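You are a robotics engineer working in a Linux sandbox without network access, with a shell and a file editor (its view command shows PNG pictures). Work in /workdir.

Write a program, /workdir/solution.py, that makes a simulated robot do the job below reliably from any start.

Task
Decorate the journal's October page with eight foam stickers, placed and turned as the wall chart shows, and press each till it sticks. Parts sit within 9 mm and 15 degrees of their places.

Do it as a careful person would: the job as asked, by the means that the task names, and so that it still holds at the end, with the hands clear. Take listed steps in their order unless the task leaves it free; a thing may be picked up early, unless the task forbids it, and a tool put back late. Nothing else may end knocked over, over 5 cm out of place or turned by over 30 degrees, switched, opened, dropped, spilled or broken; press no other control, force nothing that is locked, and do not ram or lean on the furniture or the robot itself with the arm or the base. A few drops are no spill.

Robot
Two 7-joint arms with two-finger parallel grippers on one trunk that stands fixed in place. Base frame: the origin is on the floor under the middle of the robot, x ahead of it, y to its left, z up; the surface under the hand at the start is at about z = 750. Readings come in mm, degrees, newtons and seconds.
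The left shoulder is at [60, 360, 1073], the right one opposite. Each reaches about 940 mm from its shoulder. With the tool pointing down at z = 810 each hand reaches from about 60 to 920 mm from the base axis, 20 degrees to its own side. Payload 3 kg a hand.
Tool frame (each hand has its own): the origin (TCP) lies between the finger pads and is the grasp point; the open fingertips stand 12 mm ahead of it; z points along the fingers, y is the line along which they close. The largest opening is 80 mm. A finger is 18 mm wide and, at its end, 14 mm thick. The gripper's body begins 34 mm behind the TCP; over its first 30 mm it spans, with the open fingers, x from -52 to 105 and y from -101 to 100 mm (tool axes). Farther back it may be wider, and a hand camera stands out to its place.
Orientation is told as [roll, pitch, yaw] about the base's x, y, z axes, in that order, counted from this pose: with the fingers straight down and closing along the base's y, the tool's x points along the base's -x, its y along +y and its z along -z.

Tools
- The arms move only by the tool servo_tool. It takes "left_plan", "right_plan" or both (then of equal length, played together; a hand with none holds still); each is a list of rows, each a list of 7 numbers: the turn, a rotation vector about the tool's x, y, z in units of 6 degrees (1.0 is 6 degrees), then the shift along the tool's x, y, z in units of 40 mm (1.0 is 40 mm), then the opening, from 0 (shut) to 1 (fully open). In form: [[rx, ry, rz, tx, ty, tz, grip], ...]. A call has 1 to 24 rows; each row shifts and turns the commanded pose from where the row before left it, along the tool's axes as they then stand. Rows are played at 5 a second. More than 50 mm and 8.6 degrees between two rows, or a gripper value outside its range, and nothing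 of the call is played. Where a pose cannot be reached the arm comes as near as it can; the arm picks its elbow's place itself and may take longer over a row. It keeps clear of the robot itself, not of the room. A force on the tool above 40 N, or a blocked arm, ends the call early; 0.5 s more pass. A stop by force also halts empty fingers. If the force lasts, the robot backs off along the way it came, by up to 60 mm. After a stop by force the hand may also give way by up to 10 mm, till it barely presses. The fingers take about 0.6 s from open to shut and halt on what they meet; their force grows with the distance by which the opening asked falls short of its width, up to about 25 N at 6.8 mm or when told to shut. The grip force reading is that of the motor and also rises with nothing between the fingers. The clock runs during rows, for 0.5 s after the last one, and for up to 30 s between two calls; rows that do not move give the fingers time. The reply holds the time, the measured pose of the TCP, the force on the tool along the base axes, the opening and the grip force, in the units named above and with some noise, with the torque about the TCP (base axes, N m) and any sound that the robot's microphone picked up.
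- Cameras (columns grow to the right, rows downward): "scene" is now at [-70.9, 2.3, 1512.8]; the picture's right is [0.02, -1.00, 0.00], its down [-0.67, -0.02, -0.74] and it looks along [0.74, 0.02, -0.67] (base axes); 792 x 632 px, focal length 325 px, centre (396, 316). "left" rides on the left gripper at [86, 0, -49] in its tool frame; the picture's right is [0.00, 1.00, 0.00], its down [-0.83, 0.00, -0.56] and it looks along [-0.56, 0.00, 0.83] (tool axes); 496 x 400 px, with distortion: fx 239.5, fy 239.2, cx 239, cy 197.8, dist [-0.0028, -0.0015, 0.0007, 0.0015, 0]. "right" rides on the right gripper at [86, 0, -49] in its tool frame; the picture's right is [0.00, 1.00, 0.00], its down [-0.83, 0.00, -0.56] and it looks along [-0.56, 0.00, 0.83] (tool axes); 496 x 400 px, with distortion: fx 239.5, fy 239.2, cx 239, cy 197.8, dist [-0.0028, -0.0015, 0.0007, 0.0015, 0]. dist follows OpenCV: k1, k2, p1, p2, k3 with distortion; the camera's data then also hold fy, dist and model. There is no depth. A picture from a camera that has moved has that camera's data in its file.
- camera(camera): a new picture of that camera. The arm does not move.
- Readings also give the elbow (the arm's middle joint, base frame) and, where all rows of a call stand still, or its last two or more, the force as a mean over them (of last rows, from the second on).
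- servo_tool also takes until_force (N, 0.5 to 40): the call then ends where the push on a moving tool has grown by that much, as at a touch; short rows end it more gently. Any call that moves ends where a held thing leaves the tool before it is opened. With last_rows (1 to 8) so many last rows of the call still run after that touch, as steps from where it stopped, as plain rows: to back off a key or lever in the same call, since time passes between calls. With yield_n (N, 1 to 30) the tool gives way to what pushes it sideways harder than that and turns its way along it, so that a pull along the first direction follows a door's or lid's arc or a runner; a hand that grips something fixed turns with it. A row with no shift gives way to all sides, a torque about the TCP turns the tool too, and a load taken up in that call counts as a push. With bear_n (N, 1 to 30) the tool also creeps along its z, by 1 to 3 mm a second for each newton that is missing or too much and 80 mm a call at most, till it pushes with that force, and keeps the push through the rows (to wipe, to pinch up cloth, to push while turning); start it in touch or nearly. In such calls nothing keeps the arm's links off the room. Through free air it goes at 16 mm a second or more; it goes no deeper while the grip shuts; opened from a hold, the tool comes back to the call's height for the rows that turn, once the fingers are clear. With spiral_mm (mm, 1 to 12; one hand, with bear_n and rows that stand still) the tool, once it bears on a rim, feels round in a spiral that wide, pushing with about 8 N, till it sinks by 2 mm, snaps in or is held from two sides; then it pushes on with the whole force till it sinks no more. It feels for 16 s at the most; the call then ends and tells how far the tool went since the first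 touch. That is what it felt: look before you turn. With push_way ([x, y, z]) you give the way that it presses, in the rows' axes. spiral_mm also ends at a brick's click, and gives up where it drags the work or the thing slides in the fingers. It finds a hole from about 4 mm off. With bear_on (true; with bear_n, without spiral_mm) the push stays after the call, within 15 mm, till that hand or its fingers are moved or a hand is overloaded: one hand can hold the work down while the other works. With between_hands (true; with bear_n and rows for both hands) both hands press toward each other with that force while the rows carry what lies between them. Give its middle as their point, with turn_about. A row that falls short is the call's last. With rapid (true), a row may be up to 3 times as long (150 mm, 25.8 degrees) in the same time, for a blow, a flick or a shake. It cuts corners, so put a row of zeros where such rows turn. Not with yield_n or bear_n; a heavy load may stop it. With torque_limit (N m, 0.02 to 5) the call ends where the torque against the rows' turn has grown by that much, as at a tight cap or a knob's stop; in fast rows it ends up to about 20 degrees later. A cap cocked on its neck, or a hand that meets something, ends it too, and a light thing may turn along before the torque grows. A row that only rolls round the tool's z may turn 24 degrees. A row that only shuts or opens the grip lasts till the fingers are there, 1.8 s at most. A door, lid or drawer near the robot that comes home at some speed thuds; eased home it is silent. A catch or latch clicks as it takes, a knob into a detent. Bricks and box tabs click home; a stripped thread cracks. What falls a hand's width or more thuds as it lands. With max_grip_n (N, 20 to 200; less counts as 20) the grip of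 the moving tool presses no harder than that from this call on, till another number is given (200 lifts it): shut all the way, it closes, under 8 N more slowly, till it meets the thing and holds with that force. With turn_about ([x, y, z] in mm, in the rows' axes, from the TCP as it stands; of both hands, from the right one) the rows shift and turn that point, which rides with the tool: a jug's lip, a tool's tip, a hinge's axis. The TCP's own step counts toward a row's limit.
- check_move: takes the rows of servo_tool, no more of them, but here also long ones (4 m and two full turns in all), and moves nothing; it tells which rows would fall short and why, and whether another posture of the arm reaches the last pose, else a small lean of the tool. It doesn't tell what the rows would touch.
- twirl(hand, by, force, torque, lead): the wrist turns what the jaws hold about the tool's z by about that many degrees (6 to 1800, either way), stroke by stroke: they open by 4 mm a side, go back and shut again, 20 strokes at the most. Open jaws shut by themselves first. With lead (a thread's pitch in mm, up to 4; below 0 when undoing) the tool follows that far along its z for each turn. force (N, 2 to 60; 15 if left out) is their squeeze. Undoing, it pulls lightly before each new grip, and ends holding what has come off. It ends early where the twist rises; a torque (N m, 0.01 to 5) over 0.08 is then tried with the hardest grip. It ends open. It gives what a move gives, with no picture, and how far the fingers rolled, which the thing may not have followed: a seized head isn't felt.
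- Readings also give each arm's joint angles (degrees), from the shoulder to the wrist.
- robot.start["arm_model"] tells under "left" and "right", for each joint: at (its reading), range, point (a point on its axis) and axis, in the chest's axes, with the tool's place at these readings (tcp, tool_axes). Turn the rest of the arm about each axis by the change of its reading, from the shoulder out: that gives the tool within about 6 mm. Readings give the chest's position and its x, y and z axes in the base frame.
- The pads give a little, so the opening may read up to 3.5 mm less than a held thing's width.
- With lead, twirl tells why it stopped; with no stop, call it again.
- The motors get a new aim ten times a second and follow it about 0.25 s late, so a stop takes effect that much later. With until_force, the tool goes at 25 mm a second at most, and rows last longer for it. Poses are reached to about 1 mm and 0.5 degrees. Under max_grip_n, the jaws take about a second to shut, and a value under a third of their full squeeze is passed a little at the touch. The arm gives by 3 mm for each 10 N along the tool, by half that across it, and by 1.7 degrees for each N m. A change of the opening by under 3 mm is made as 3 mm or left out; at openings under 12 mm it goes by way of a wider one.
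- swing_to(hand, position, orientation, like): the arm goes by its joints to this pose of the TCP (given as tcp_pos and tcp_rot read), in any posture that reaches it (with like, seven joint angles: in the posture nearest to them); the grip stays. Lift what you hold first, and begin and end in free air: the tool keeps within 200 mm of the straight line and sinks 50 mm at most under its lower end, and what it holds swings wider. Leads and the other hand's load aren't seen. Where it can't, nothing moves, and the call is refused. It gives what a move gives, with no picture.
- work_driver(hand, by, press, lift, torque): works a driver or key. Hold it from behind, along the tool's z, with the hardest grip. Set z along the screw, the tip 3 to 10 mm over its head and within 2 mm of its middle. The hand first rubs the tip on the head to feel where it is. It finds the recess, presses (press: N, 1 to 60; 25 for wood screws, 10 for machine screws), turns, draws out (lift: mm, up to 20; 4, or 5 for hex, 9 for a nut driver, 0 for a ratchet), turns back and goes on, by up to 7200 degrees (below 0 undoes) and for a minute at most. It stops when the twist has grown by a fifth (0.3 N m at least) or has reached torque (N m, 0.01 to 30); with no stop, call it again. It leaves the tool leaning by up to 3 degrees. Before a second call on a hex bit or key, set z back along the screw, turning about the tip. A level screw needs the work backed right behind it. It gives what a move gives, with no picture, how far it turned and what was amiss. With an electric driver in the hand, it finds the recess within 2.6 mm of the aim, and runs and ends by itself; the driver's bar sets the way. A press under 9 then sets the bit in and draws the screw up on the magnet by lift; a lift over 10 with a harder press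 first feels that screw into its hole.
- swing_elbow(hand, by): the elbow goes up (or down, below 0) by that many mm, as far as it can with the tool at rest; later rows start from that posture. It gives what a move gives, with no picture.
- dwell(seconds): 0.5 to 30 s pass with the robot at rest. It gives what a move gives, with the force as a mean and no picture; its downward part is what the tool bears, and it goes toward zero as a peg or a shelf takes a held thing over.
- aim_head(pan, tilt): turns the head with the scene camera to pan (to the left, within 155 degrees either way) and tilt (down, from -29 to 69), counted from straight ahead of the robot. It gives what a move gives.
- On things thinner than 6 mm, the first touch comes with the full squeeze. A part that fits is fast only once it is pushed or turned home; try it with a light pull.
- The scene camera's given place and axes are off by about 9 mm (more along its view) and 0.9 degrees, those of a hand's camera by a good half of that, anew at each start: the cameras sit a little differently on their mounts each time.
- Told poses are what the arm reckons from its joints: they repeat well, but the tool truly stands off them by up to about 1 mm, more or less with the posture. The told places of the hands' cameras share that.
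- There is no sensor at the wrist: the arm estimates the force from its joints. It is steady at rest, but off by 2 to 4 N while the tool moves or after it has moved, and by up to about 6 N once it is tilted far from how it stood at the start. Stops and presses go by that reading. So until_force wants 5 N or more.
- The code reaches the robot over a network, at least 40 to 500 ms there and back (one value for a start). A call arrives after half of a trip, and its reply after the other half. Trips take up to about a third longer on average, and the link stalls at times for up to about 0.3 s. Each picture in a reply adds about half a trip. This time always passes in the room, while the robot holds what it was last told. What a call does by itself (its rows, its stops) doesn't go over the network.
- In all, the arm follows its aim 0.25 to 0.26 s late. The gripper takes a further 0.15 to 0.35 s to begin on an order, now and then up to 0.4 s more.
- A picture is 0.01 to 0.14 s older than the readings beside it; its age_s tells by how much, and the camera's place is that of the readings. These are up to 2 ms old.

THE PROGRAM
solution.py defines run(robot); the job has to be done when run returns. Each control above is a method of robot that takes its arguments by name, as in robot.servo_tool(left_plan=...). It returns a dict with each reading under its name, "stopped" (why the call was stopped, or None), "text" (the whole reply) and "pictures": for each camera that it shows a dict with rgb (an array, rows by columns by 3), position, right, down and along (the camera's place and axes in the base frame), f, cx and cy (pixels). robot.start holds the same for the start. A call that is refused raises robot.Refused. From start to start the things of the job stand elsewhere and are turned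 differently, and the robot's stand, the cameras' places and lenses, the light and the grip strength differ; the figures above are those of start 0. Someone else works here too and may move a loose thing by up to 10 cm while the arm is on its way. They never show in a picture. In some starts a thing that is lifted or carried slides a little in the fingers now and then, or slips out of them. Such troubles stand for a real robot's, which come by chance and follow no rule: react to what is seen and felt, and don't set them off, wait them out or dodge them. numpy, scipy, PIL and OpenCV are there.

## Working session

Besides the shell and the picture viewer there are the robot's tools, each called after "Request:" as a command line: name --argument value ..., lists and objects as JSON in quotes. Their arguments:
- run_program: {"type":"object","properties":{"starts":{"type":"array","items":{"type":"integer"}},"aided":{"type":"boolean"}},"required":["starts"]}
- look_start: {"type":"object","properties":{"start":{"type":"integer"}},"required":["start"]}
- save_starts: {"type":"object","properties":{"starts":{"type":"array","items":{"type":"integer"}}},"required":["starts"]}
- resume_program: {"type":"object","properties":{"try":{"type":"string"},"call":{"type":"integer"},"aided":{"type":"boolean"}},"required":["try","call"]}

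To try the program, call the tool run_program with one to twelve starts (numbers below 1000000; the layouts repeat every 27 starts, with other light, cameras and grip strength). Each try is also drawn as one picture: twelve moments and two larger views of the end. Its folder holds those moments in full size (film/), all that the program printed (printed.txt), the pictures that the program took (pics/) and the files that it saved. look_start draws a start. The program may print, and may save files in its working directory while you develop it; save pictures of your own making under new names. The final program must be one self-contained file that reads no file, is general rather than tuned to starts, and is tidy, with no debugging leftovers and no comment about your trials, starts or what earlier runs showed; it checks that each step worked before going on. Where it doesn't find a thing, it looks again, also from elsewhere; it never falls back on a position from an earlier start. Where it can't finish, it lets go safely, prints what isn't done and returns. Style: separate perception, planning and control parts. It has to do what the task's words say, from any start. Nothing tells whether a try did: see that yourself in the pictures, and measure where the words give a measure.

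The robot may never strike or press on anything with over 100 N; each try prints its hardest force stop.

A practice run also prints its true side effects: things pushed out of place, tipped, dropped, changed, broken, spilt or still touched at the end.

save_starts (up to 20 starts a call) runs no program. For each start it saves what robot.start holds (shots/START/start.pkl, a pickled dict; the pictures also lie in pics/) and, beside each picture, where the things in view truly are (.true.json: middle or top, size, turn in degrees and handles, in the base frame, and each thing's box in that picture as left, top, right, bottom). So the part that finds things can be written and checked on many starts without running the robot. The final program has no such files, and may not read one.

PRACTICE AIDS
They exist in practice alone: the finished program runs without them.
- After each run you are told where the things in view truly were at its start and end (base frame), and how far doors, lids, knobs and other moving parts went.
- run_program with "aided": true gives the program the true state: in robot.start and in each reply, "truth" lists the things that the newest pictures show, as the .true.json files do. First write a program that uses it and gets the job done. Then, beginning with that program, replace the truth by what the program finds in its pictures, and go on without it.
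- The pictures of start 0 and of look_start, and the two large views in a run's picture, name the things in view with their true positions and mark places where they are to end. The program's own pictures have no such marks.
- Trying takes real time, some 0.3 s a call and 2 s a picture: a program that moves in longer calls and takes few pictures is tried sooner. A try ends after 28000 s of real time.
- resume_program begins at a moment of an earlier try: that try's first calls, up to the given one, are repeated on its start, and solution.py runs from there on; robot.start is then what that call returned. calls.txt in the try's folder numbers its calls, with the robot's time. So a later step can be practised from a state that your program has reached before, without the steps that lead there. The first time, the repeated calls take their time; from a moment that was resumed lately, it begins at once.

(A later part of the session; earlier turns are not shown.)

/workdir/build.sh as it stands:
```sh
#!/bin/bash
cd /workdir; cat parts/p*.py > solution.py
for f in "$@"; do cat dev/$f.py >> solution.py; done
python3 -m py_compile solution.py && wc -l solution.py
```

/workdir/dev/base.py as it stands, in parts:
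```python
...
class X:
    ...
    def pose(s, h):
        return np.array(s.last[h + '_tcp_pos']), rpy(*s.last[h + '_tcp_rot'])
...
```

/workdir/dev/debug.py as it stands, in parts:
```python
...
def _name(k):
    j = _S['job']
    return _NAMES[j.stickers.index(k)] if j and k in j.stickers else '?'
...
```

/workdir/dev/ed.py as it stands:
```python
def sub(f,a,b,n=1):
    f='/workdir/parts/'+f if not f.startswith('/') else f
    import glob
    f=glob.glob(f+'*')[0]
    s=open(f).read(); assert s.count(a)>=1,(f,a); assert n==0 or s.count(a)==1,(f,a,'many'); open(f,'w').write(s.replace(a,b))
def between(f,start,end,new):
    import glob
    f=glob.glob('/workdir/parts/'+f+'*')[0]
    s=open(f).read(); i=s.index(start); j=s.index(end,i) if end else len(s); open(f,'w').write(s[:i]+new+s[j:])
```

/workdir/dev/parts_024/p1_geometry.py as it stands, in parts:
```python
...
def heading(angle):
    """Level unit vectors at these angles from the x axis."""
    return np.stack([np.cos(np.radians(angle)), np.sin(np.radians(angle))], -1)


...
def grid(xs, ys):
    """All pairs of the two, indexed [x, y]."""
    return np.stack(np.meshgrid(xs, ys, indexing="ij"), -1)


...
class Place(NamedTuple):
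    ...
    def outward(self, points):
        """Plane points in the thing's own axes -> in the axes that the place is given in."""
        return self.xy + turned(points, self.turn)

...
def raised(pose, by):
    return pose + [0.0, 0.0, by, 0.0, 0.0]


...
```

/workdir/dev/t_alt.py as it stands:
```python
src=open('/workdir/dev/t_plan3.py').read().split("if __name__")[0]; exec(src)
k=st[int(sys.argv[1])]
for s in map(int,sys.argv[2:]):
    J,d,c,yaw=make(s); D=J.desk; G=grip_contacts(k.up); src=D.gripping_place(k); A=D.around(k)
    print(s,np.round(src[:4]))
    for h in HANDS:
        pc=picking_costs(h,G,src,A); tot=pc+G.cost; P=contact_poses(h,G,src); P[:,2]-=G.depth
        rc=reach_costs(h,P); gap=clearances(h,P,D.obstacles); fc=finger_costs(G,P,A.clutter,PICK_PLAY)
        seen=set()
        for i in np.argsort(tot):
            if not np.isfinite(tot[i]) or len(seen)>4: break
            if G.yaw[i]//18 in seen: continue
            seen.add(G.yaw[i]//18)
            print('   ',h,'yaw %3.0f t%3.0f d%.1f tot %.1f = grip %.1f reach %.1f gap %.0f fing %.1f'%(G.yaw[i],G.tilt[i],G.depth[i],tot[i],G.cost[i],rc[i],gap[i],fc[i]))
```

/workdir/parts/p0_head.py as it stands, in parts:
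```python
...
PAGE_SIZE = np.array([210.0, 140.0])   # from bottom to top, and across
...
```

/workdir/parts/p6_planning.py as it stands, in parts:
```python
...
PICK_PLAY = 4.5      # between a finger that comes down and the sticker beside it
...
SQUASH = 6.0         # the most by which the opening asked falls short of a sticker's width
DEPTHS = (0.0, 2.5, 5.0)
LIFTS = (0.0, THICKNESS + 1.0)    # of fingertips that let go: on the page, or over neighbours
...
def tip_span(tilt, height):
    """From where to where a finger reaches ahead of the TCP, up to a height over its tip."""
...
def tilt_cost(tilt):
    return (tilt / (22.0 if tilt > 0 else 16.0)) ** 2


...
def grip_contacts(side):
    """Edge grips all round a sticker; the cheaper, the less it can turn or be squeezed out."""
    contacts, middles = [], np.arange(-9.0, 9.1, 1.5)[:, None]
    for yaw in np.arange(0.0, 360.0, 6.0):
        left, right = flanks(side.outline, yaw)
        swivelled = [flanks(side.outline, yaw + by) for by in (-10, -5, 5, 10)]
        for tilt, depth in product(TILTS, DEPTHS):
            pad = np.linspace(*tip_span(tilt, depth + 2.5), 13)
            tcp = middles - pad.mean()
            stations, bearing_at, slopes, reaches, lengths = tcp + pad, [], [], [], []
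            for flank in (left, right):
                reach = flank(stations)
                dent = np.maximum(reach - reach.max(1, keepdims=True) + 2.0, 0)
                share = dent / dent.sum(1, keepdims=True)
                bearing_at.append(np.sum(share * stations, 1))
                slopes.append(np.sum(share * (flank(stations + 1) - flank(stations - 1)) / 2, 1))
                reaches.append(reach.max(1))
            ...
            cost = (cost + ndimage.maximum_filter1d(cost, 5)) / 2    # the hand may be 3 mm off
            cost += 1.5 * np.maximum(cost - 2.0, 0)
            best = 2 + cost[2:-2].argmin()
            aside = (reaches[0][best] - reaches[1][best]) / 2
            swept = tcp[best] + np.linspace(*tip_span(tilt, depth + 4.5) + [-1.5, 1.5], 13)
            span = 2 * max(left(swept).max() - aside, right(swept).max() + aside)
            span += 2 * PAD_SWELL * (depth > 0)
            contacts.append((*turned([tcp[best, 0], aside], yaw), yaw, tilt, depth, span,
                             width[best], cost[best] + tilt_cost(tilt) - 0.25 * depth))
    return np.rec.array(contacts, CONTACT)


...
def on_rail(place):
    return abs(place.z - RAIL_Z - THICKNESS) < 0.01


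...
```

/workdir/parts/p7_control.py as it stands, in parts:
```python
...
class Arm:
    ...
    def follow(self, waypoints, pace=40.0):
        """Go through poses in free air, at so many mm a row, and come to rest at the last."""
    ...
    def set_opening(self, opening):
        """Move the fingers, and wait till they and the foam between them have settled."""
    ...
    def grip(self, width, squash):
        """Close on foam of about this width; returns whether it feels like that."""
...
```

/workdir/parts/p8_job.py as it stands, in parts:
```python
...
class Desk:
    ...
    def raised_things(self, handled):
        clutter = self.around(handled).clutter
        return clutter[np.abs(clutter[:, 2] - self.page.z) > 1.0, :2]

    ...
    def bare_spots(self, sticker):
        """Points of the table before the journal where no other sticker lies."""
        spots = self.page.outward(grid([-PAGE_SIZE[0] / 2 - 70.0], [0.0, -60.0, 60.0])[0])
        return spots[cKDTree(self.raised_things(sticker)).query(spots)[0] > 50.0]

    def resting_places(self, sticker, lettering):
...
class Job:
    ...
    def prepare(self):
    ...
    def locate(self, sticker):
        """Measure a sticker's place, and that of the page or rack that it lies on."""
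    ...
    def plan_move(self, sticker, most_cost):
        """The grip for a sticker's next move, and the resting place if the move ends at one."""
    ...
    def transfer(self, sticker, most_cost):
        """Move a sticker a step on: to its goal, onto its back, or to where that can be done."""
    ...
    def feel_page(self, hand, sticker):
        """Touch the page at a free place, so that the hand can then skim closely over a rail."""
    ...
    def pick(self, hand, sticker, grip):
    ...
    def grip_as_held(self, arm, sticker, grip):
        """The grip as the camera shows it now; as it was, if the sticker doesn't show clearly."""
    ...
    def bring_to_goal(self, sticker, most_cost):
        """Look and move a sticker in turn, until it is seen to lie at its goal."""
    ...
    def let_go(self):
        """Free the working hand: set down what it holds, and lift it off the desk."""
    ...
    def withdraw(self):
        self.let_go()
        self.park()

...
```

```bash
cd /workdir && python3 - <<'E'
exec(open('/workdir/dev/ed.py').read())
sub('p6',"DEPTHS = (0.0, 2.5, 5.0)","DEPTHS = (0.0, 2.5, 5.0, 7.5)     # of the fingertips under a sticker that they take")
sub('p6',"""            pad = np.linspace(*tip_span(tilt, depth + 2.5), 13)
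""","""            # Where nothing supports an edge, only a pad that reaches under it can hold it.
            pad = np.linspace(*tip_span(tilt, depth - 1.0 if depth else 2.5), 13)
""")
sub('p6',"cost[best] + tilt_cost(tilt) - 0.25 * depth","cost[best] + tilt_cost(tilt) - 0.25 * min(depth, 5.0)")
E
python3 dev/t_alt.py 0 0 3 6 12 18 21 24 10 | awk '/^[0-9]/{n=0} n++<4'
```

```text
0 [851. -95. 782. -19.]
    right yaw  96 t-25 d7.5 tot 3.4 = grip 1.6 reach 1.9 gap 19 fing 0.0
    right yaw  60 t-20 d5.0 tot 3.7 = grip 1.3 reach 0.0 gap 16 fing 2.3
    right yaw 234 t 20 d7.5 tot 6.2 = grip 1.1 reach 1.0 gap 25 fing 4.1
3 [ 884. -168.  782.  -10.]
    right yaw 174 t 32 d0.0 tot 6.8 = grip 4.1 reach 0.0 gap 20 fing 1.2
    right yaw 180 t 25 d0.0 tot 7.4 = grip 3.5 reach 0.2 gap 27 fing 2.2
    right yaw  54 t-20 d7.5 tot 7.5 = grip 1.8 reach 1.3 gap 13 fing 4.1
6 [854. -64. 782.  -3.]
    right yaw 174 t 32 d0.0 tot 6.8 = grip 4.1 reach 0.0 gap 20 fing 1.2
    right yaw 180 t 25 d0.0 tot 7.5 = grip 3.5 reach 0.3 gap 27 fing 2.2
    right yaw  54 t-20 d7.5 tot 7.6 = grip 1.8 reach 1.4 gap 13 fing 4.1
12 [820. -28. 782. -13.]
    left yaw 174 t 25 d0.0 tot 7.5 = grip 3.2 reach 0.7 gap 18 fing 2.1
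    left yaw 180 t 25 d0.0 tot 7.7 = grip 3.5 reach 0.6 gap 23 fing 2.2
    left yaw 354 t-25 d0.0 tot 9.3 = grip 4.4 reach 0.7 gap 11 fing 2.1
18 [868. -80. 782.  -6.]
    right yaw 174 t 32 d0.0 tot 7.4 = grip 4.1 reach 0.6 gap 20 fing 1.2
    right yaw 180 t 32 d0.0 tot 7.8 = grip 4.3 reach 0.1 gap 20 fing 1.8
    right yaw   0 t-25 d0.0 tot 10.3 = grip 4.6 reach 1.3 gap 11 fing 2.2
21 [826.  -6. 782.  -7.]
    left yaw 180 t 25 d0.0 tot 8.2 = grip 3.5 reach 0.3 gap 11 fing 2.2
    left yaw 174 t 20 d0.0 tot 8.2 = grip 2.7 reach 1.8 gap 18 fing 2.2
    left yaw 354 t-20 d0.0 tot 9.0 = grip 3.5 reach 1.8 gap 18 fing 2.2
24 [ 883. -178.  782.   -8.]
    right yaw  60 t-20 d5.0 tot 5.8 = grip 1.3 reach 2.1 gap 16 fing 2.3
    right yaw 174 t 32 d0.0 tot 6.8 = grip 4.1 reach 0.0 gap 20 fing 1.2
    right yaw 180 t 25 d0.0 tot 7.2 = grip 3.5 reach 0.0 gap 27 fing 2.2
10 [831.  11. 782. -16.]
    left yaw 174 t 32 d0.0 tot 6.9 = grip 4.1 reach 0.0 gap 15 fing 1.2
    left yaw 180 t 25 d0.0 tot 7.2 = grip 3.5 reach 0.0 gap 27 fing 2.2
    left yaw 354 t-20 d0.0 tot 8.4 = grip 3.5 reach 1.3 gap 21 fing 2.2
```

```bash
cd /workdir && python3 - <<'E'
exec(open('/workdir/dev/ed.py').read())
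sub('p8',"""        spots = self.page.outward(grid([-PAGE_SIZE[0] / 2 - 70.0], [0.0, -60.0, 60.0])[0])
        return spots[cKDTree(self.raised_things(sticker)).query(spots)[0] > 50.0]
""","""        spots = grid(-PAGE_SIZE[0] / 2 - np.array([70.0, 130.0]), [0.0, -60.0, 60.0])
        spots = self.page.outward(spots.reshape(-1, 2))
        room = cKDTree(self.raised_things(sticker)).query(spots)[0]
        return spots[room >= min(50.0, room.max())]
""")
E
cat > dev/e16.py <<'E'


def run(robot):
    job = Job(robot); job.prepare(); desk = job.desk; out = open('fin.txt', 'w')
    k = job.stickers[0]
    try:
        for off, dz in ((0, 0), (3, 0), (-3, 0), (0, 1.0), (0, -0.7)):
            job.locate(k)
            if not on_rail(desk.places[k]): break
            (_, hand, grip), rest = job.plan_move(k, np.inf)
            if not job.arms[hand].touches: job.feel_page(hand, k)
            g = grip.copy(); g.x += off * heading(g.yaw)[0]; g.y += off * heading(g.yaw)[1]
            arm = job.arms[hand]; keep = list(arm.touches); arm.touches = [arm.touch_height + dz]
            print(hand[0], 'y%.0f t%.0f d%.1f' % (g.yaw, g.tilt, g.depth), 'off', off, dz, end=' ', file=out, flush=True)
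            try: job.pick(hand, k, g)
            finally: arm.touches = keep
            at = arm.pose.copy(); sq = arm.squeeze
            arm.follow([raised(at, 12.0 + g.depth)], pace=4.0); job.grip_as_held(arm, k, g)
            print('sq %.1f %.1f' % (sq, arm.squeeze), end=' | ', file=out, flush=True)
            arm.follow([raised(at, 0.3)], pace=3.0); arm.set_opening(g.span + 2 * PICK_PLAY); arm.follow([raised(at, 30)], pace=6.0)
            job.lost.discard(k)
    except Failure as f:
        print('FAIL', f, end=' ', file=out); job.let_go()
    print(file=out, flush=True)
    seed = int(abs(robot.start['left_tcp_pos'][0]) * 10)
    for i in np.random.default_rng(seed).permutation([1, 2, 3, 4, 5, 6, 7])[:3]:
        k = job.stickers[i]; k.face, k.back = k.back, k.face; real = k.back
        try:
            for n in range(2):
                job.locate(k); job.transfer(k, np.inf)
                if k in job.lost: break
        except Failure as f:
            print(_name(k), 'first FAIL', f, file=out, flush=True); job.let_go()
        k.face, k.back = k.back, k.face; m = job.moves[k]
        job.bring_to_goal(k, np.inf)
        print(_name(k), 'moves', m, job.moves[k] - m, k in job.placed, job.troubles.get(k, ''), end=' | ', file=out, flush=True)
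    job.withdraw()
E
./build.sh debug e16
```

```text
2123 solution.py
```

Request:
run_program --starts '[0,3,6,9,10,14,21,24]' --aided true

```text
start 0: the program ran to its end; ended at 993 s after 466 calls; force stops 0; side effects: none; picture: runs/025_start0/film.png
truly, at the start (base frame, mm): foam ice cream sticker middle [848.0, -97.0, 780.0], turned -99.0 degrees; foam donut sticker middle [730.0, -22.0, 780.0], turned -99.0 degrees; foam ice lolly sticker middle [789.0, -31.0, 780.0], turned -99.0 degrees; foam macaron sticker middle [856.0, -41.0, 780.0], turned -99.0 degrees; foam cupcake sticker middle [713.0, -133.0, 780.0], turned -99.0 degrees; foam cheesecake sticker middle [781.0, -86.0, 780.0], turned -99.0 degrees; foam chocolate cake sticker middle [772.0, -142.0, 780.0], turned -99.0 degrees; foam strawberry sticker middle [721.0, -78.0, 780.0], turned -99.0 degrees; thermal printer design dial middle [629.0, -252.0, 807.0], turned to -0.0 degrees (shut -45.0, open 45.0); print key middle [627.0, -280.0, 802.0], slid to -0.0 (shut 0.0, open 2.0); thermal printer power switch middle [625.0, -299.0, 805.0], slid to 0.0 (shut 0.0, open 10.0); thermal printer lid middle [699.0, -280.0, 805.0], turned to -0.0 degrees (shut 0.0, open 105.0); thermal printer middle [642.0, -280.0, 778.0], turned -90.0 degrees; magenta gel pen cap middle [658.0, 103.0, 885.0], turned 67.0 degrees; pink highlighter cap middle [675.0, 135.0, 866.0], turned 77.0 degrees; grey fineliner cap middle [704.0, 147.0, 879.0], turned 170.0 degrees
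truly, at the end (base frame, mm): foam ice cream sticker middle [844.0, -90.0, 780.0], turned -111.0 degrees; foam donut sticker middle [686.0, 224.0, 759.0], turned -89.0 degrees; foam ice lolly sticker middle [788.0, -31.0, 780.0], turned -99.0 degrees; foam macaron sticker middle [612.0, 181.0, 759.0], turned -91.0 degrees; foam cupcake sticker middle [527.0, 275.0, 759.0], turned -70.0 degrees; foam cheesecake sticker middle [779.0, -86.0, 780.0], turned -99.0 degrees; foam chocolate cake sticker middle [771.0, -142.0, 780.0], turned -99.0 degrees; foam strawberry sticker middle [720.0, -77.0, 780.0], turned -99.0 degrees; donut sticker middle [606.0, 541.0, 759.0], turned -94.0 degrees; cheesecake sticker middle [557.0, 518.0, 762.0], turned -94.0 degrees; sticker sheet fold middle [572.0, 513.0, 761.0], turned to -0.0 degrees (shut 0.0, open 70.0); clear sticker sheet middle [618.0, 510.0, 758.0], turned -94.0 degrees; sticker pack middle [633.0, 509.0, 757.0], turned -94.0 degrees; sticker book cover middle [570.0, 495.0, 757.0], turned to -0.0 degrees (shut 0.0, open 175.0); macaron sticker middle [563.0, 479.0, 761.0], turned -91.0 degrees; ice cream sticker middle [617.0, 486.0, 758.0], turned -94.0 degrees
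truly, parts that move: thermal printer design dial turns from -45 (shut) to 45 (open) degrees: -0 at the start, -0 to -0 on the way, -0 at the end; print key slides from 0 (shut) to 2 (open) mm: -0 at the start, -0 to -0 on the way, -0 at the end; thermal printer power switch slides from 0 (shut) to 10 (open) mm: 0 at the start, 0 to 0 on the way, 0 at the end; thermal printer lid turns from 0 (shut) to 105 (open) degrees: -0 at the start, -0 to -0 on the way, -0 at the end; sticker sheet fold turns from 0 (shut) to 70 (open) degrees: 0 at the start, 0 to 0 on the way, 0 at the end; sticker pack end flap turns from 0 (shut) to 178 (open) degrees: -0 at the start, -0 to -0 on the way, -0 at the end; sticker sheet fold turns from 0 (shut) to 70 (open) degrees: -0 at the start, -0 to -0 on the way, -0 at the end; sticker sheet fold turns from 0 (shut) to 70 (open) degrees: 0 at the start, 0 to 0 on the way, -0 at the end

start 3: the program ran to its end; ended at 723 s after 319 calls; force stops 0; side effects: fineliner black tipped; fineliner black was pushed out of place; picture: runs/025_start3/film.png
truly, at the start (base frame, mm): foam ice cream sticker middle [881.0, -170.0, 780.0], turned -90.0 degrees; foam donut sticker middle [752.0, -114.0, 780.0], turned -90.0 degrees; foam ice lolly sticker middle [812.0, -114.0, 780.0], turned -90.0 degrees; foam macaron sticker middle [880.0, -114.0, 780.0], turned -90.0 degrees; foam cupcake sticker middle [753.0, -226.0, 780.0], turned -90.0 degrees; foam cheesecake sticker middle [813.0, -170.0, 780.0], turned -90.0 degrees; foam chocolate cake sticker middle [813.0, -226.0, 780.0], turned -90.0 degrees; foam strawberry sticker middle [753.0, -170.0, 780.0], turned -90.0 degrees; grey fineliner cap middle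 [704.0, 47.0, 879.0], turned 170.0 degrees; pink highlighter cap middle [675.0, 35.0, 866.0], turned 77.0 degrees; tracker page fold middle [606.0, 217.0, 764.0], turned to 0.0 degrees (shut 0.0, open 60.0); tracker page fold middle [606.0, 241.0, 766.0], turned to -0.6 degrees (shut 0.0, open 60.0); tracker page middle [606.0, 205.0, 761.0], turned to -0.3 degrees (shut 0.0, open 124.0); magenta gel pen cap middle [658.0, 3.0, 885.0], turned 67.0 degrees; tracker page fold middle [606.0, 281.0, 763.0], turned to 0.8 degrees (shut 0.0, open 60.0); mint highlighter cap middle [728.0, 25.0, 866.0], turned 119.0 degrees
truly, at the end (base frame, mm): foam ice cream sticker middle [879.0, -168.0, 780.0], turned -88.0 degrees; foam donut sticker middle [752.0, -114.0, 780.0], turned -90.0 degrees; foam ice lolly sticker middle [436.0, 81.0, 761.0], turned -89.0 degrees; foam macaron sticker middle [612.0, 80.0, 759.0], turned -89.0 degrees; foam cupcake sticker middle [752.0, -226.0, 780.0], turned -90.0 degrees; foam cheesecake sticker middle [812.0, -170.0, 780.0], turned -90.0 degrees; foam chocolate cake sticker middle [812.0, -226.0, 780.0], turned -90.0 degrees; foam strawberry sticker middle [454.0, 100.0, 762.0], turned 169.0 degrees; star sticker sheet middle [600.0, 590.0, 750.0], turned -97.0 degrees; washi tape roll middle [535.0, 518.0, 757.0], turned -20.0 degrees; thermal printer power switch middle [625.0, -399.0, 805.0], slid to 0.0 (shut 0.0, open 10.0); cupcake sticker middle [558.0, 448.0, 762.0], turned -94.0 degrees; donut sticker middle [606.0, 441.0, 759.0], turned -94.0 degrees; print key middle [627.0, -380.0, 802.0], slid to -0.0 (shut 0.0, open 2.0); washi tape roll middle [715.0, 585.0, 757.0], turned -90.0 degrees; chocolate cake sticker middle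 [646.0, 440.0, 757.0], turned -94.0 degrees
truly, parts that move: tracker page fold turns from 0 (shut) to 60 (open) degrees: 0 at the start, 0 to 0 on the way, 0 at the end; tracker page fold turns from 0 (shut) to 60 (open) degrees: -0.6 at the start, -0.6 to -0.6 on the way, -0.6 at the end; tracker page turns from 0 (shut) to 124 (open) degrees: -0.3 at the start, -0.5 to -0.3 on the way, -0.5 at the end; tracker page fold turns from 0 (shut) to 60 (open) degrees: 0.8 at the start, 0.8 to 1.1 on the way, 1.1 at the end; sticker pack end flap turns from 0 (shut) to 178 (open) degrees: -0 at the start, -0 to -0 on the way, -0 at the end; thermal printer power switch slides from 0 (shut) to 10 (open) mm: 0 at the start, 0 to 0 on the way, 0 at the end; print key slides from 0 (shut) to 2 (open) mm: -0 at the start, -0 to -0 on the way, -0 at the end; thermal printer design dial turns from -45 (shut) to 45 (open) degrees: -0 at the start, -0 to -0 on the way, -0 at the end

start 6: the program ran to its end; ended at 672 s after 305 calls; force stops 0; side effects: none; picture: runs/025_start6/film.png
truly, at the start (base frame, mm): foam ice cream sticker middle [851.0, -66.0, 780.0], turned -83.0 degrees; foam donut sticker middle [716.0, -27.0, 780.0], turned -83.0 degrees; foam ice lolly sticker middle [776.0, -20.0, 780.0], turned -83.0 degrees; foam macaron sticker middle [843.0, -11.0, 780.0], turned -83.0 degrees; foam cupcake sticker middle [731.0, -138.0, 780.0], turned -83.0 degrees; foam cheesecake sticker middle [783.0, -75.0, 780.0], turned -83.0 degrees; foam chocolate cake sticker middle [790.0, -131.0, 780.0], turned -83.0 degrees; foam strawberry sticker middle [723.0, -83.0, 780.0], turned -83.0 degrees; thermal printer design dial middle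 [629.0, -252.0, 807.0], turned to -0.0 degrees (shut -45.0, open 45.0); print key middle [627.0, -280.0, 802.0], slid to -0.0 (shut 0.0, open 2.0); thermal printer power switch middle [625.0, -299.0, 805.0], slid to 0.0 (shut 0.0, open 10.0); thermal printer lid middle [699.0, -280.0, 805.0], turned to -0.0 degrees (shut 0.0, open 105.0); thermal printer middle [642.0, -280.0, 778.0], turned -90.0 degrees; magenta gel pen cap middle [658.0, 103.0, 885.0], turned 67.0 degrees; pink highlighter cap middle [675.0, 135.0, 866.0], turned 77.0 degrees; black fineliner cap middle [669.0, 79.0, 879.0], turned 64.0 degrees
truly, at the end (base frame, mm): foam ice cream sticker middle [847.0, -60.0, 780.0], turned -82.0 degrees; foam donut sticker middle [715.0, -27.0, 780.0], turned -82.0 degrees; foam ice lolly sticker middle [775.0, -19.0, 780.0], turned -82.0 degrees; foam macaron sticker middle [842.0, -10.0, 780.0], turned -82.0 degrees; foam cupcake sticker middle [528.0, 275.0, 759.0], turned -69.0 degrees; foam cheesecake sticker middle [524.0, 232.0, 759.0], turned -90.0 degrees; foam chocolate cake sticker middle [529.0, 185.0, 759.0], turned -108.0 degrees; foam strawberry sticker middle [723.0, -83.0, 780.0], turned -82.0 degrees; donut sticker middle [606.0, 541.0, 759.0], turned -94.0 degrees; washi tape roll middle [535.0, 618.0, 757.0], turned -20.0 degrees; sticker pack middle [633.0, 509.0, 757.0], turned -94.0 degrees; sticker book cover middle [570.0, 495.0, 757.0], turned to -0.0 degrees (shut 0.0, open 175.0); macaron sticker middle [563.0, 479.0, 761.0], turned -91.0 degrees; ice cream sticker middle [617.0, 486.0, 758.0], turned -94.0 degrees; sticker book middle [570.0, 495.0, 753.0], turned -94.0 degrees; star sticker sheet middle [600.0, 690.0, 750.0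], turned -97.0 degrees
truly, parts that move: thermal printer design dial turns from -45 (shut) to 45 (open) degrees: -0 at the start, -0 to -0 on the way, -0 at the end; print key slides from 0 (shut) to 2 (open) mm: -0 at the start, -0 to -0 on the way, -0 at the end; thermal printer power switch slides from 0 (shut) to 10 (open) mm: 0 at the start, 0 to 0 on the way, 0 at the end; thermal printer lid turns from 0 (shut) to 105 (open) degrees: -0 at the start, -0 to -0 on the way, -0 at the end; sticker sheet fold turns from 0 (shut) to 70 (open) degrees: 0 at the start, 0 to 0 on the way, 0 at the end; sticker pack end flap turns from 0 (shut) to 178 (open) degrees: -0 at the start, -0 to -0 on the way, -0 at the end; sticker sheet fold turns from 0 (shut) to 70 (open) degrees: -0 at the start, -0 to -0 on the way, -0 at the end; sticker sheet fold turns from 0 (shut) to 70 (open) degrees: 0 at the start, 0 to 0 on the way, 0 at the end

start 9: the program ran to its end; ended at 649 s after 296 calls; force stops 0; side effects: none; picture: runs/025_start9/film.png
truly, at the start (base frame, mm): foam ice cream sticker middle [833.0, -56.0, 780.0], turned -71.0 degrees; foam donut sticker middle [694.0, -44.0, 780.0], turned -71.0 degrees; foam ice lolly sticker middle [750.0, -25.0, 780.0], turned -71.0 degrees; foam macaron sticker middle [815.0, -3.0, 780.0], turned -71.0 degrees; foam cupcake sticker middle [729.0, -150.0, 780.0], turned -71.0 degrees; foam cheesecake sticker middle [768.0, -78.0, 780.0], turned -71.0 degrees; foam chocolate cake sticker middle [786.0, -131.0, 780.0], turned -71.0 degrees; foam strawberry sticker middle [712.0, -97.0, 780.0], turned -71.0 degrees; magenta gel pen cap middle [658.0, 103.0, 885.0], turned 67.0 degrees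; grey fineliner cap middle [704.0, 147.0, 879.0], turned 170.0 degrees; pink highlighter cap middle [675.0, 135.0, 866.0], turned 77.0 degrees; black fineliner cap middle [669.0, 79.0, 879.0], turned 64.0 degrees; blue fineliner cap middle [693.0, 68.0, 879.0], turned 82.0 degrees; mint highlighter cap middle [728.0, 125.0, 866.0], turned 119.0 degrees; lilac highlighter cap middle [724.0, 85.0, 866.0], turned 78.0 degrees; magenta gel pen middle [668.0, 104.0, 827.0], turned 67.0 degrees
truly, at the end (base frame, mm): foam donut sticker middle [693.0, -44.0, 780.0], turned -71.0 degrees; foam ice lolly sticker middle [679.0, 183.0, 759.0], turned -109.0 degrees; foam macaron sticker middle [814.0, -3.0, 780.0], turned -71.0 degrees; foam cupcake sticker middle [528.0, 276.0, 759.0], turned -71.0 degrees; foam cheesecake sticker middle [526.0, 229.0, 759.0], turned -88.0 degrees; foam chocolate cake sticker middle [786.0, -131.0, 780.0], turned -71.0 degrees; foam strawberry sticker middle [711.0, -97.0, 780.0], turned -71.0 degrees; cupcake sticker middle [558.0, 548.0, 762.0], turned -94.0 degrees; donut sticker middle [606.0, 541.0, 759.0], turned -94.0 degrees; cheesecake sticker middle [557.0, 518.0, 762.0], turned -94.0 degrees; clear sticker sheet middle [618.0, 510.0, 758.0], turned -94.0 degrees; washi tape roll middle [535.0, 618.0, 757.0], turned -20.0 degrees; chocolate cake sticker middle [646.0, 540.0, 757.0], turned -94.0 degrees; sticker pack middle [633.0, 509.0, 757.0], turned -94.0 degrees; sticker book cover middle [570.0, 495.0, 757.0], turned to -0.0 degrees (shut 0.0, open 175.0); macaron sticker middle [562.0, 479.0, 761.0], turned -91.0 degrees
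truly, parts that move: sticker sheet fold turns from 0 (shut) to 70 (open) degrees: 0 at the start, 0 to 0 on the way, -0 at the end; thermal printer design dial turns from -45 (shut) to 45 (open) degrees: -0 at the start, -0 to -0 on the way, -0 at the end; thermal printer power switch slides from 0 (shut) to 10 (open) mm: 0 at the start, 0 to 0 on the way, 0 at the end; sticker sheet fold turns from 0 (shut) to 70 (open) degrees: 0 at the start, 0 to 0 on the way, 0 at the end; sticker pack end flap turns from 0 (shut) to 178 (open) degrees: -0 at the start, -0 to -0 on the way, -0 at the end; sticker sheet fold turns from 0 (shut) to 70 (open) degrees: -0 at the start, -0 to -0 on the way, -0 at the end; october page turns from 0 (shut) to 178 (open) degrees: -0 at the start, -0 to -0 on the way, -0 at the end; tracker page turns from 0 (shut) to 124 (open) degrees: -0.3 at the start, -0.8 to -0.3 on the way, -0.8 at the end

start 10: the program ran to its end; ended at 1154 s after 446 calls; force stops 0; side effects: none; picture: runs/025_start10/film.png
truly, at the start (base frame, mm): foam ice cream sticker middle [828.0, 9.0, 780.0], turned -96.0 degrees; foam donut sticker middle [706.0, 78.0, 780.0], turned -96.0 degrees; foam ice lolly sticker middle [766.0, 72.0, 780.0], turned -96.0 degrees; foam macaron sticker middle [834.0, 65.0, 780.0], turned -96.0 degrees; foam cupcake sticker middle [695.0, -33.0, 780.0], turned -96.0 degrees; foam cheesecake sticker middle [760.0, 16.0, 780.0], turned -96.0 degrees; foam chocolate cake sticker middle [754.0, -39.0, 780.0], turned -96.0 degrees; foam strawberry sticker middle [701.0, 23.0, 780.0], turned -96.0 degrees; magenta gel pen cap middle [658.0, 203.0, 885.0], turned 67.0 degrees; black fineliner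 cap middle [669.0, 179.0, 879.0], turned 64.0 degrees; pink highlighter cap middle [675.0, 235.0, 866.0], turned 77.0 degrees; blue fineliner cap middle [693.0, 168.0, 879.0], turned 82.0 degrees; thermal printer design dial middle [629.0, -152.0, 807.0], turned to -0.0 degrees (shut -45.0, open 45.0); grey fineliner cap middle [704.0, 247.0, 879.0], turned 170.0 degrees; print key middle [627.0, -180.0, 802.0], slid to -0.0 (shut 0.0, open 2.0); thermal printer power switch middle [625.0, -199.0, 805.0], slid to 0.0 (shut 0.0, open 10.0)
truly, at the end (base frame, mm): foam ice cream sticker middle [829.0, 9.0, 780.0], turned -96.0 degrees; foam donut sticker middle [707.0, 79.0, 780.0], turned -96.0 degrees; foam ice lolly sticker middle [766.0, 72.0, 780.0], turned -96.0 degrees; foam macaron sticker middle [834.0, 65.0, 780.0], turned -96.0 degrees; foam cupcake sticker middle [386.0, 225.0, 752.0], turned -15.0 degrees; foam cheesecake sticker middle [523.0, 330.0, 759.0], turned -90.0 degrees; foam chocolate cake sticker middle [431.0, 340.0, 752.0], turned -86.0 degrees; foam strawberry sticker middle [701.0, 23.0, 780.0], turned -96.0 degrees; tracker page fold middle [606.0, 522.0, 759.0], turned to 0.9 degrees (shut 0.0, open 60.0); tracker page fold middle [606.0, 481.0, 763.0], turned to 1.1 degrees (shut 0.0, open 60.0); journal cover middle [605.0, 473.0, 753.0], turned to 0.0 degrees (shut 179.0, open 0.0); tracker page fold middle [606.0, 441.0, 766.0], turned to -0.6 degrees (shut 0.0, open 60.0); slim teal star sticker middle [540.0, 442.0, 766.0], turned -90.0 degrees; striped planet sticker middle [521.0, 429.0, 766.0], turned -90.0 degrees; tracker page fold middle [606.0, 417.0, 764.0], turned to 0.0 degrees (shut 0.0, open 60.0); tracker page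 middle [606.0, 405.0, 761.0], turned to -0.5 degrees (shut 0.0, open 124.0)
truly, parts that move: thermal printer design dial turns from -45 (shut) to 45 (open) degrees: -0 at the start, -0 to -0 on the way, -0 at the end; print key slides from 0 (shut) to 2 (open) mm: -0 at the start, -0 to -0 on the way, -0 at the end; thermal printer power switch slides from 0 (shut) to 10 (open) mm: 0 at the start, 0 to 0 on the way, 0 at the end; sticker sheet fold turns from 0 (shut) to 70 (open) degrees: 0 at the start, 0 to 0 on the way, 0 at the end; sticker pack end flap turns from 0 (shut) to 178 (open) degrees: -0 at the start, -0 to -0 on the way, -0 at the end; sticker book cover turns from 0 (shut) to 175 (open) degrees: -0 at the start, -0 to -0 on the way, -0 at the end; sticker sheet fold turns from 0 (shut) to 70 (open) degrees: -0 at the start, -0 to -0 on the way, -0 at the end; tracker page fold turns from 0 (shut) to 60 (open) degrees: 0.9 at the start, 0 to 0.9 on the way, 0.9 at the end

start 14: the program ran to its end; ended at 849 s after 384 calls; force stops 1, the hardest at 40 N; side effects: none; picture: runs/025_start14/film.png
truly, at the start (base frame, mm): foam ice cream sticker middle [851.0, 14.0, 780.0], turned -89.0 degrees; foam donut sticker middle [721.0, 67.0, 780.0], turned -89.0 degrees; foam ice lolly sticker middle [781.0, 68.0, 780.0], turned -89.0 degrees; foam macaron sticker middle [849.0, 70.0, 780.0], turned -89.0 degrees; foam cupcake sticker middle [724.0, -45.0, 780.0], turned -89.0 degrees; foam cheesecake sticker middle [783.0, 12.0, 780.0], turned -89.0 degrees; foam chocolate cake sticker middle [784.0, -44.0, 780.0], turned -89.0 degrees; foam strawberry sticker middle [723.0, 11.0, 780.0], turned -89.0 degrees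; magenta gel pen cap middle [658.0, 203.0, 885.0], turned 67.0 degrees; pink highlighter cap middle [675.0, 235.0, 866.0], turned 77.0 degrees; black fineliner cap middle [669.0, 179.0, 879.0], turned 64.0 degrees; grey fineliner cap middle [704.0, 247.0, 879.0], turned 170.0 degrees; blue fineliner cap middle [693.0, 168.0, 879.0], turned 82.0 degrees; thermal printer design dial middle [629.0, -152.0, 807.0], turned to -0.0 degrees (shut -45.0, open 45.0); magenta gel pen middle [668.0, 204.0, 827.0], turned 67.0 degrees; print key middle [627.0, -180.0, 802.0], slid to -0.0 (shut 0.0, open 2.0)
truly, at the end (base frame, mm): foam ice cream sticker middle [851.0, 13.0, 780.0], turned -89.0 degrees; foam donut sticker middle [688.0, 323.0, 759.0], turned -86.0 degrees; foam ice lolly sticker middle [681.0, 281.0, 759.0], turned -114.0 degrees; foam macaron sticker middle [849.0, 69.0, 780.0], turned -89.0 degrees; foam cupcake sticker middle [724.0, -45.0, 780.0], turned -89.0 degrees; foam cheesecake sticker middle [782.0, 12.0, 780.0], turned -89.0 degrees; foam chocolate cake sticker middle [784.0, -44.0, 780.0], turned -89.0 degrees; foam strawberry sticker middle [310.0, 257.0, 762.0], turned 44.0 degrees; macaron sticker middle [562.0, 579.0, 761.0], turned -91.0 degrees; cheesecake sticker middle [557.0, 618.0, 762.0], turned -94.0 degrees; ice cream sticker middle [617.0, 586.0, 758.0], turned -94.0 degrees; sticker book cover middle [570.0, 595.0, 757.0], turned to -0.0 degrees (shut 0.0, open 175.0); tracker page fold middle [606.0, 522.0, 758.0], turned to 0.9 degrees (shut 0.0, open 60.0); sticker book middle [570.0, 595.0, 753.0], turned -94.0 degrees; sticker pack middle [633.0, 609.0, 757.0], turned -94.0 degrees; cupcake sticker middle [558.0, 648.0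, 762.0], turned -94.0 degrees
truly, parts that move: thermal printer design dial turns from -45 (shut) to 45 (open) degrees: -0 at the start, -0 to -0 on the way, -0 at the end; print key slides from 0 (shut) to 2 (open) mm: -0 at the start, -0 to -0 on the way, -0 at the end; thermal printer power switch slides from 0 (shut) to 10 (open) mm: 0 at the start, 0 to 0 on the way, 0 at the end; thermal printer lid turns from 0 (shut) to 105 (open) degrees: -0 at the start, -0 to -0 on the way, -0 at the end; sticker sheet fold turns from 0 (shut) to 70 (open) degrees: 0 at the start, 0 to 0 on the way, -0 at the end; sticker pack end flap turns from 0 (shut) to 178 (open) degrees: -0 at the start, -0 to -0 on the way, -0 at the end; sticker sheet fold turns from 0 (shut) to 70 (open) degrees: 0 at the start, 0 to 0 on the way, 0 at the end; sticker book cover turns from 0 (shut) to 175 (open) degrees: -0 at the start, -0 to -0 on the way, -0 at the end

start 21: the program ran to its end; ended at 942 s after 435 calls; force stops 0; side effects: gel pen tipped; fineliner black tipped; fineliner blue tipped; gel pen was pushed out of place; fineliner blue was pushed out of place; fineliner black was pushed out of place; picture: runs/025_start21/film.png
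truly, at the start (base frame, mm): foam ice cream sticker middle [823.0, -8.0, 780.0], turned -87.0 degrees; foam donut sticker middle [691.0, 41.0, 780.0], turned -87.0 degrees; foam ice lolly sticker middle [751.0, 45.0, 780.0], turned -87.0 degrees; foam macaron sticker middle [819.0, 48.0, 780.0], turned -87.0 degrees; foam cupcake sticker middle [697.0, -71.0, 780.0], turned -87.0 degrees; foam cheesecake sticker middle [754.0, -11.0, 780.0], turned -87.0 degrees; foam chocolate cake sticker middle [757.0, -67.0, 780.0], turned -87.0 degrees; foam strawberry sticker middle [694.0, -15.0, 780.0], turned -87.0 degrees; thermal printer design dial middle [629.0, -202.0, 807.0], turned to -0.0 degrees (shut -45.0, open 45.0); print key middle [627.0, -230.0, 802.0], slid to -0.0 (shut 0.0, open 2.0); thermal printer power switch middle [625.0, -249.0, 805.0], slid to 0.0 (shut 0.0, open 10.0); magenta gel pen cap middle [658.0, 153.0, 885.0], turned 67.0 degrees; pink highlighter cap middle [675.0, 185.0, 866.0], turned 77.0 degrees; grey fineliner cap middle [704.0, 197.0, 879.0], turned 170.0 degrees; thermal printer lid middle [699.0, -230.0, 805.0], turned to -0.0 degrees (shut 0.0, open 105.0); black fineliner cap middle [669.0, 129.0, 879.0], turned 64.0 degrees
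truly, at the end (base frame, mm): foam ice cream sticker middle [818.0, -1.0, 780.0], turned -86.0 degrees; foam donut sticker middle [690.0, 41.0, 780.0], turned -87.0 degrees; foam ice lolly sticker middle [222.0, 244.0, 752.0], turned -57.0 degrees; foam macaron sticker middle [818.0, 49.0, 780.0], turned -87.0 degrees; foam cupcake sticker middle [528.0, 327.0, 759.0], turned -71.0 degrees; foam cheesecake sticker middle [754.0, -11.0, 780.0], turned -87.0 degrees; foam chocolate cake sticker middle [757.0, -67.0, 780.0], turned -87.0 degrees; foam strawberry sticker middle [458.0, 230.0, 752.0], turned 68.0 degrees; cheesecake sticker middle [557.0, 568.0, 762.0], turned -94.0 degrees; sticker sheet fold middle [572.0, 563.0, 761.0], turned to 0.0 degrees (shut 0.0, open 70.0); cupcake sticker middle [558.0, 598.0, 762.0], turned -94.0 degrees; sticker sheet fold middle [541.0, 565.0, 762.0], turned to -0.0 degrees (shut 0.0, open 70.0); donut sticker middle [606.0, 591.0, 759.0], turned -94.0 degrees; macaron sticker middle [563.0, 529.0, 761.0], turned -91.0 degrees; clear sticker sheet middle [618.0, 560.0, 758.0], turned -94.0 degrees; sticker book cover middle [570.0, 545.0, 757.0], turned to -0.0 degrees (shut 0.0, open 175.0)
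truly, parts that move: thermal printer design dial turns from -45 (shut) to 45 (open) degrees: -0 at the start, -0 to -0 on the way, -0 at the end; print key slides from 0 (shut) to 2 (open) mm: -0 at the start, -0 to -0 on the way, -0 at the end; thermal printer power switch slides from 0 (shut) to 10 (open) mm: 0 at the start, 0 to 0 on the way, 0 at the end; thermal printer lid turns from 0 (shut) to 105 (open) degrees: -0 at the start, -0 to -0 on the way, -0 at the end; sticker sheet fold turns from 0 (shut) to 70 (open) degrees: 0 at the start, 0 to 0 on the way, 0 at the end; sticker pack end flap turns from 0 (shut) to 178 (open) degrees: -0 at the start, -0 to -0 on the way, -0 at the end; sticker sheet fold turns from 0 (shut) to 70 (open) degrees: -0 at the start, -0 to -0 on the way, -0 at the end; sticker sheet fold turns from 0 (shut) to 70 (open) degrees: 0 at the start, 0 to 0 on the way, -0 at the end

start 24: the program ran to its end; ended at 917 s after 368 calls; force stops 0; side effects: none; picture: runs/025_start24/film.png
truly, at the start (base frame, mm): foam ice cream sticker middle [880.0, -180.0, 780.0], turned -88.0 degrees; foam donut sticker middle [749.0, -130.0, 780.0], turned -88.0 degrees; foam ice lolly sticker middle [809.0, -127.0, 780.0], turned -88.0 degrees; foam macaron sticker middle [877.0, -124.0, 780.0], turned -88.0 degrees; foam cupcake sticker middle [754.0, -241.0, 780.0], turned -88.0 degrees; foam cheesecake sticker middle [811.0, -183.0, 780.0], turned -88.0 degrees; foam chocolate cake sticker middle [814.0, -239.0, 780.0], turned -88.0 degrees; foam strawberry sticker middle [751.0, -186.0, 780.0], turned -88.0 degrees; thermal printer design dial middle [679.0, -352.0, 807.0], turned to -0.0 degrees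 (shut -45.0, open 45.0); thermal printer power switch middle [675.0, -399.0, 805.0], slid to 0.0 (shut 0.0, open 10.0); print key middle [677.0, -380.0, 802.0], slid to -0.0 (shut 0.0, open 2.0); grey fineliner cap middle [754.0, 47.0, 879.0], turned 170.0 degrees; magenta gel pen cap middle [708.0, 3.0, 885.0], turned 67.0 degrees; pink highlighter cap middle [725.0, 35.0, 866.0], turned 77.0 degrees; thermal printer lid middle [749.0, -380.0, 805.0], turned to -0.0 degrees (shut 0.0, open 105.0); thermal printer middle [692.0, -380.0, 778.0], turned -90.0 degrees
truly, at the end (base frame, mm): foam ice cream sticker middle [876.0, -175.0, 780.0], turned -87.0 degrees; foam donut sticker middle [499.0, 128.0, 752.0], turned 117.0 degrees; foam ice lolly sticker middle [808.0, -127.0, 780.0], turned -88.0 degrees; foam macaron sticker middle [876.0, -124.0, 780.0], turned -88.0 degrees; foam cupcake sticker middle [578.0, 175.0, 759.0], turned -70.0 degrees; foam cheesecake sticker middle [810.0, -183.0, 780.0], turned -88.0 degrees; foam chocolate cake sticker middle [812.0, -239.0, 780.0], turned -88.0 degrees; foam strawberry sticker middle [490.0, 62.0, 752.0], turned -24.0 degrees; washi tape roll middle [585.0, 518.0, 757.0], turned -20.0 degrees; star sticker sheet middle [650.0, 590.0, 750.0], turned -97.0 degrees; thermal printer power switch middle [675.0, -399.0, 805.0], slid to 0.0 (shut 0.0, open 10.0); donut sticker middle [656.0, 441.0, 759.0], turned -94.0 degrees; print key middle [677.0, -380.0, 802.0], slid to -0.0 (shut 0.0, open 2.0); goals card middle [570.0, 715.0, 750.0], turned -85.0 degrees; birthday list card middle [675.0, 705.0, 750.0], turned -96.0 degrees; thermal printer design dial middle [679.0, -352.0, 807.0], turned to -0.0 degrees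 (shut -45.0, open 45.0)
truly, parts that move: thermal printer design dial turns from -45 (shut) to 45 (open) degrees: -0 at the start, -0 to -0 on the way, -0 at the end; thermal printer power switch slides from 0 (shut) to 10 (open) mm: 0 at the start, 0 to 0 on the way, 0 at the end; print key slides from 0 (shut) to 2 (open) mm: -0 at the start, -0 to -0 on the way, -0 at the end; thermal printer lid turns from 0 (shut) to 105 (open) degrees: -0 at the start, -0 to -0 on the way, -0 at the end; sticker pack end flap turns from 0 (shut) to 178 (open) degrees: -0 at the start, -0 to -0 on the way, -0 at the end; tracker page fold turns from 0 (shut) to 60 (open) degrees: -0.6 at the start, -0.6 to 0 on the way, 0 at the end; tracker page turns from 0 (shut) to 124 (open) degrees: -0.3 at the start, -0.4 to -0.3 on the way, -0.4 at the end; tracker page fold turns from 0 (shut) to 60 (open) degrees: -0.6 at the start, -0.6 to -0.6 on the way, -0.6 at the end
```

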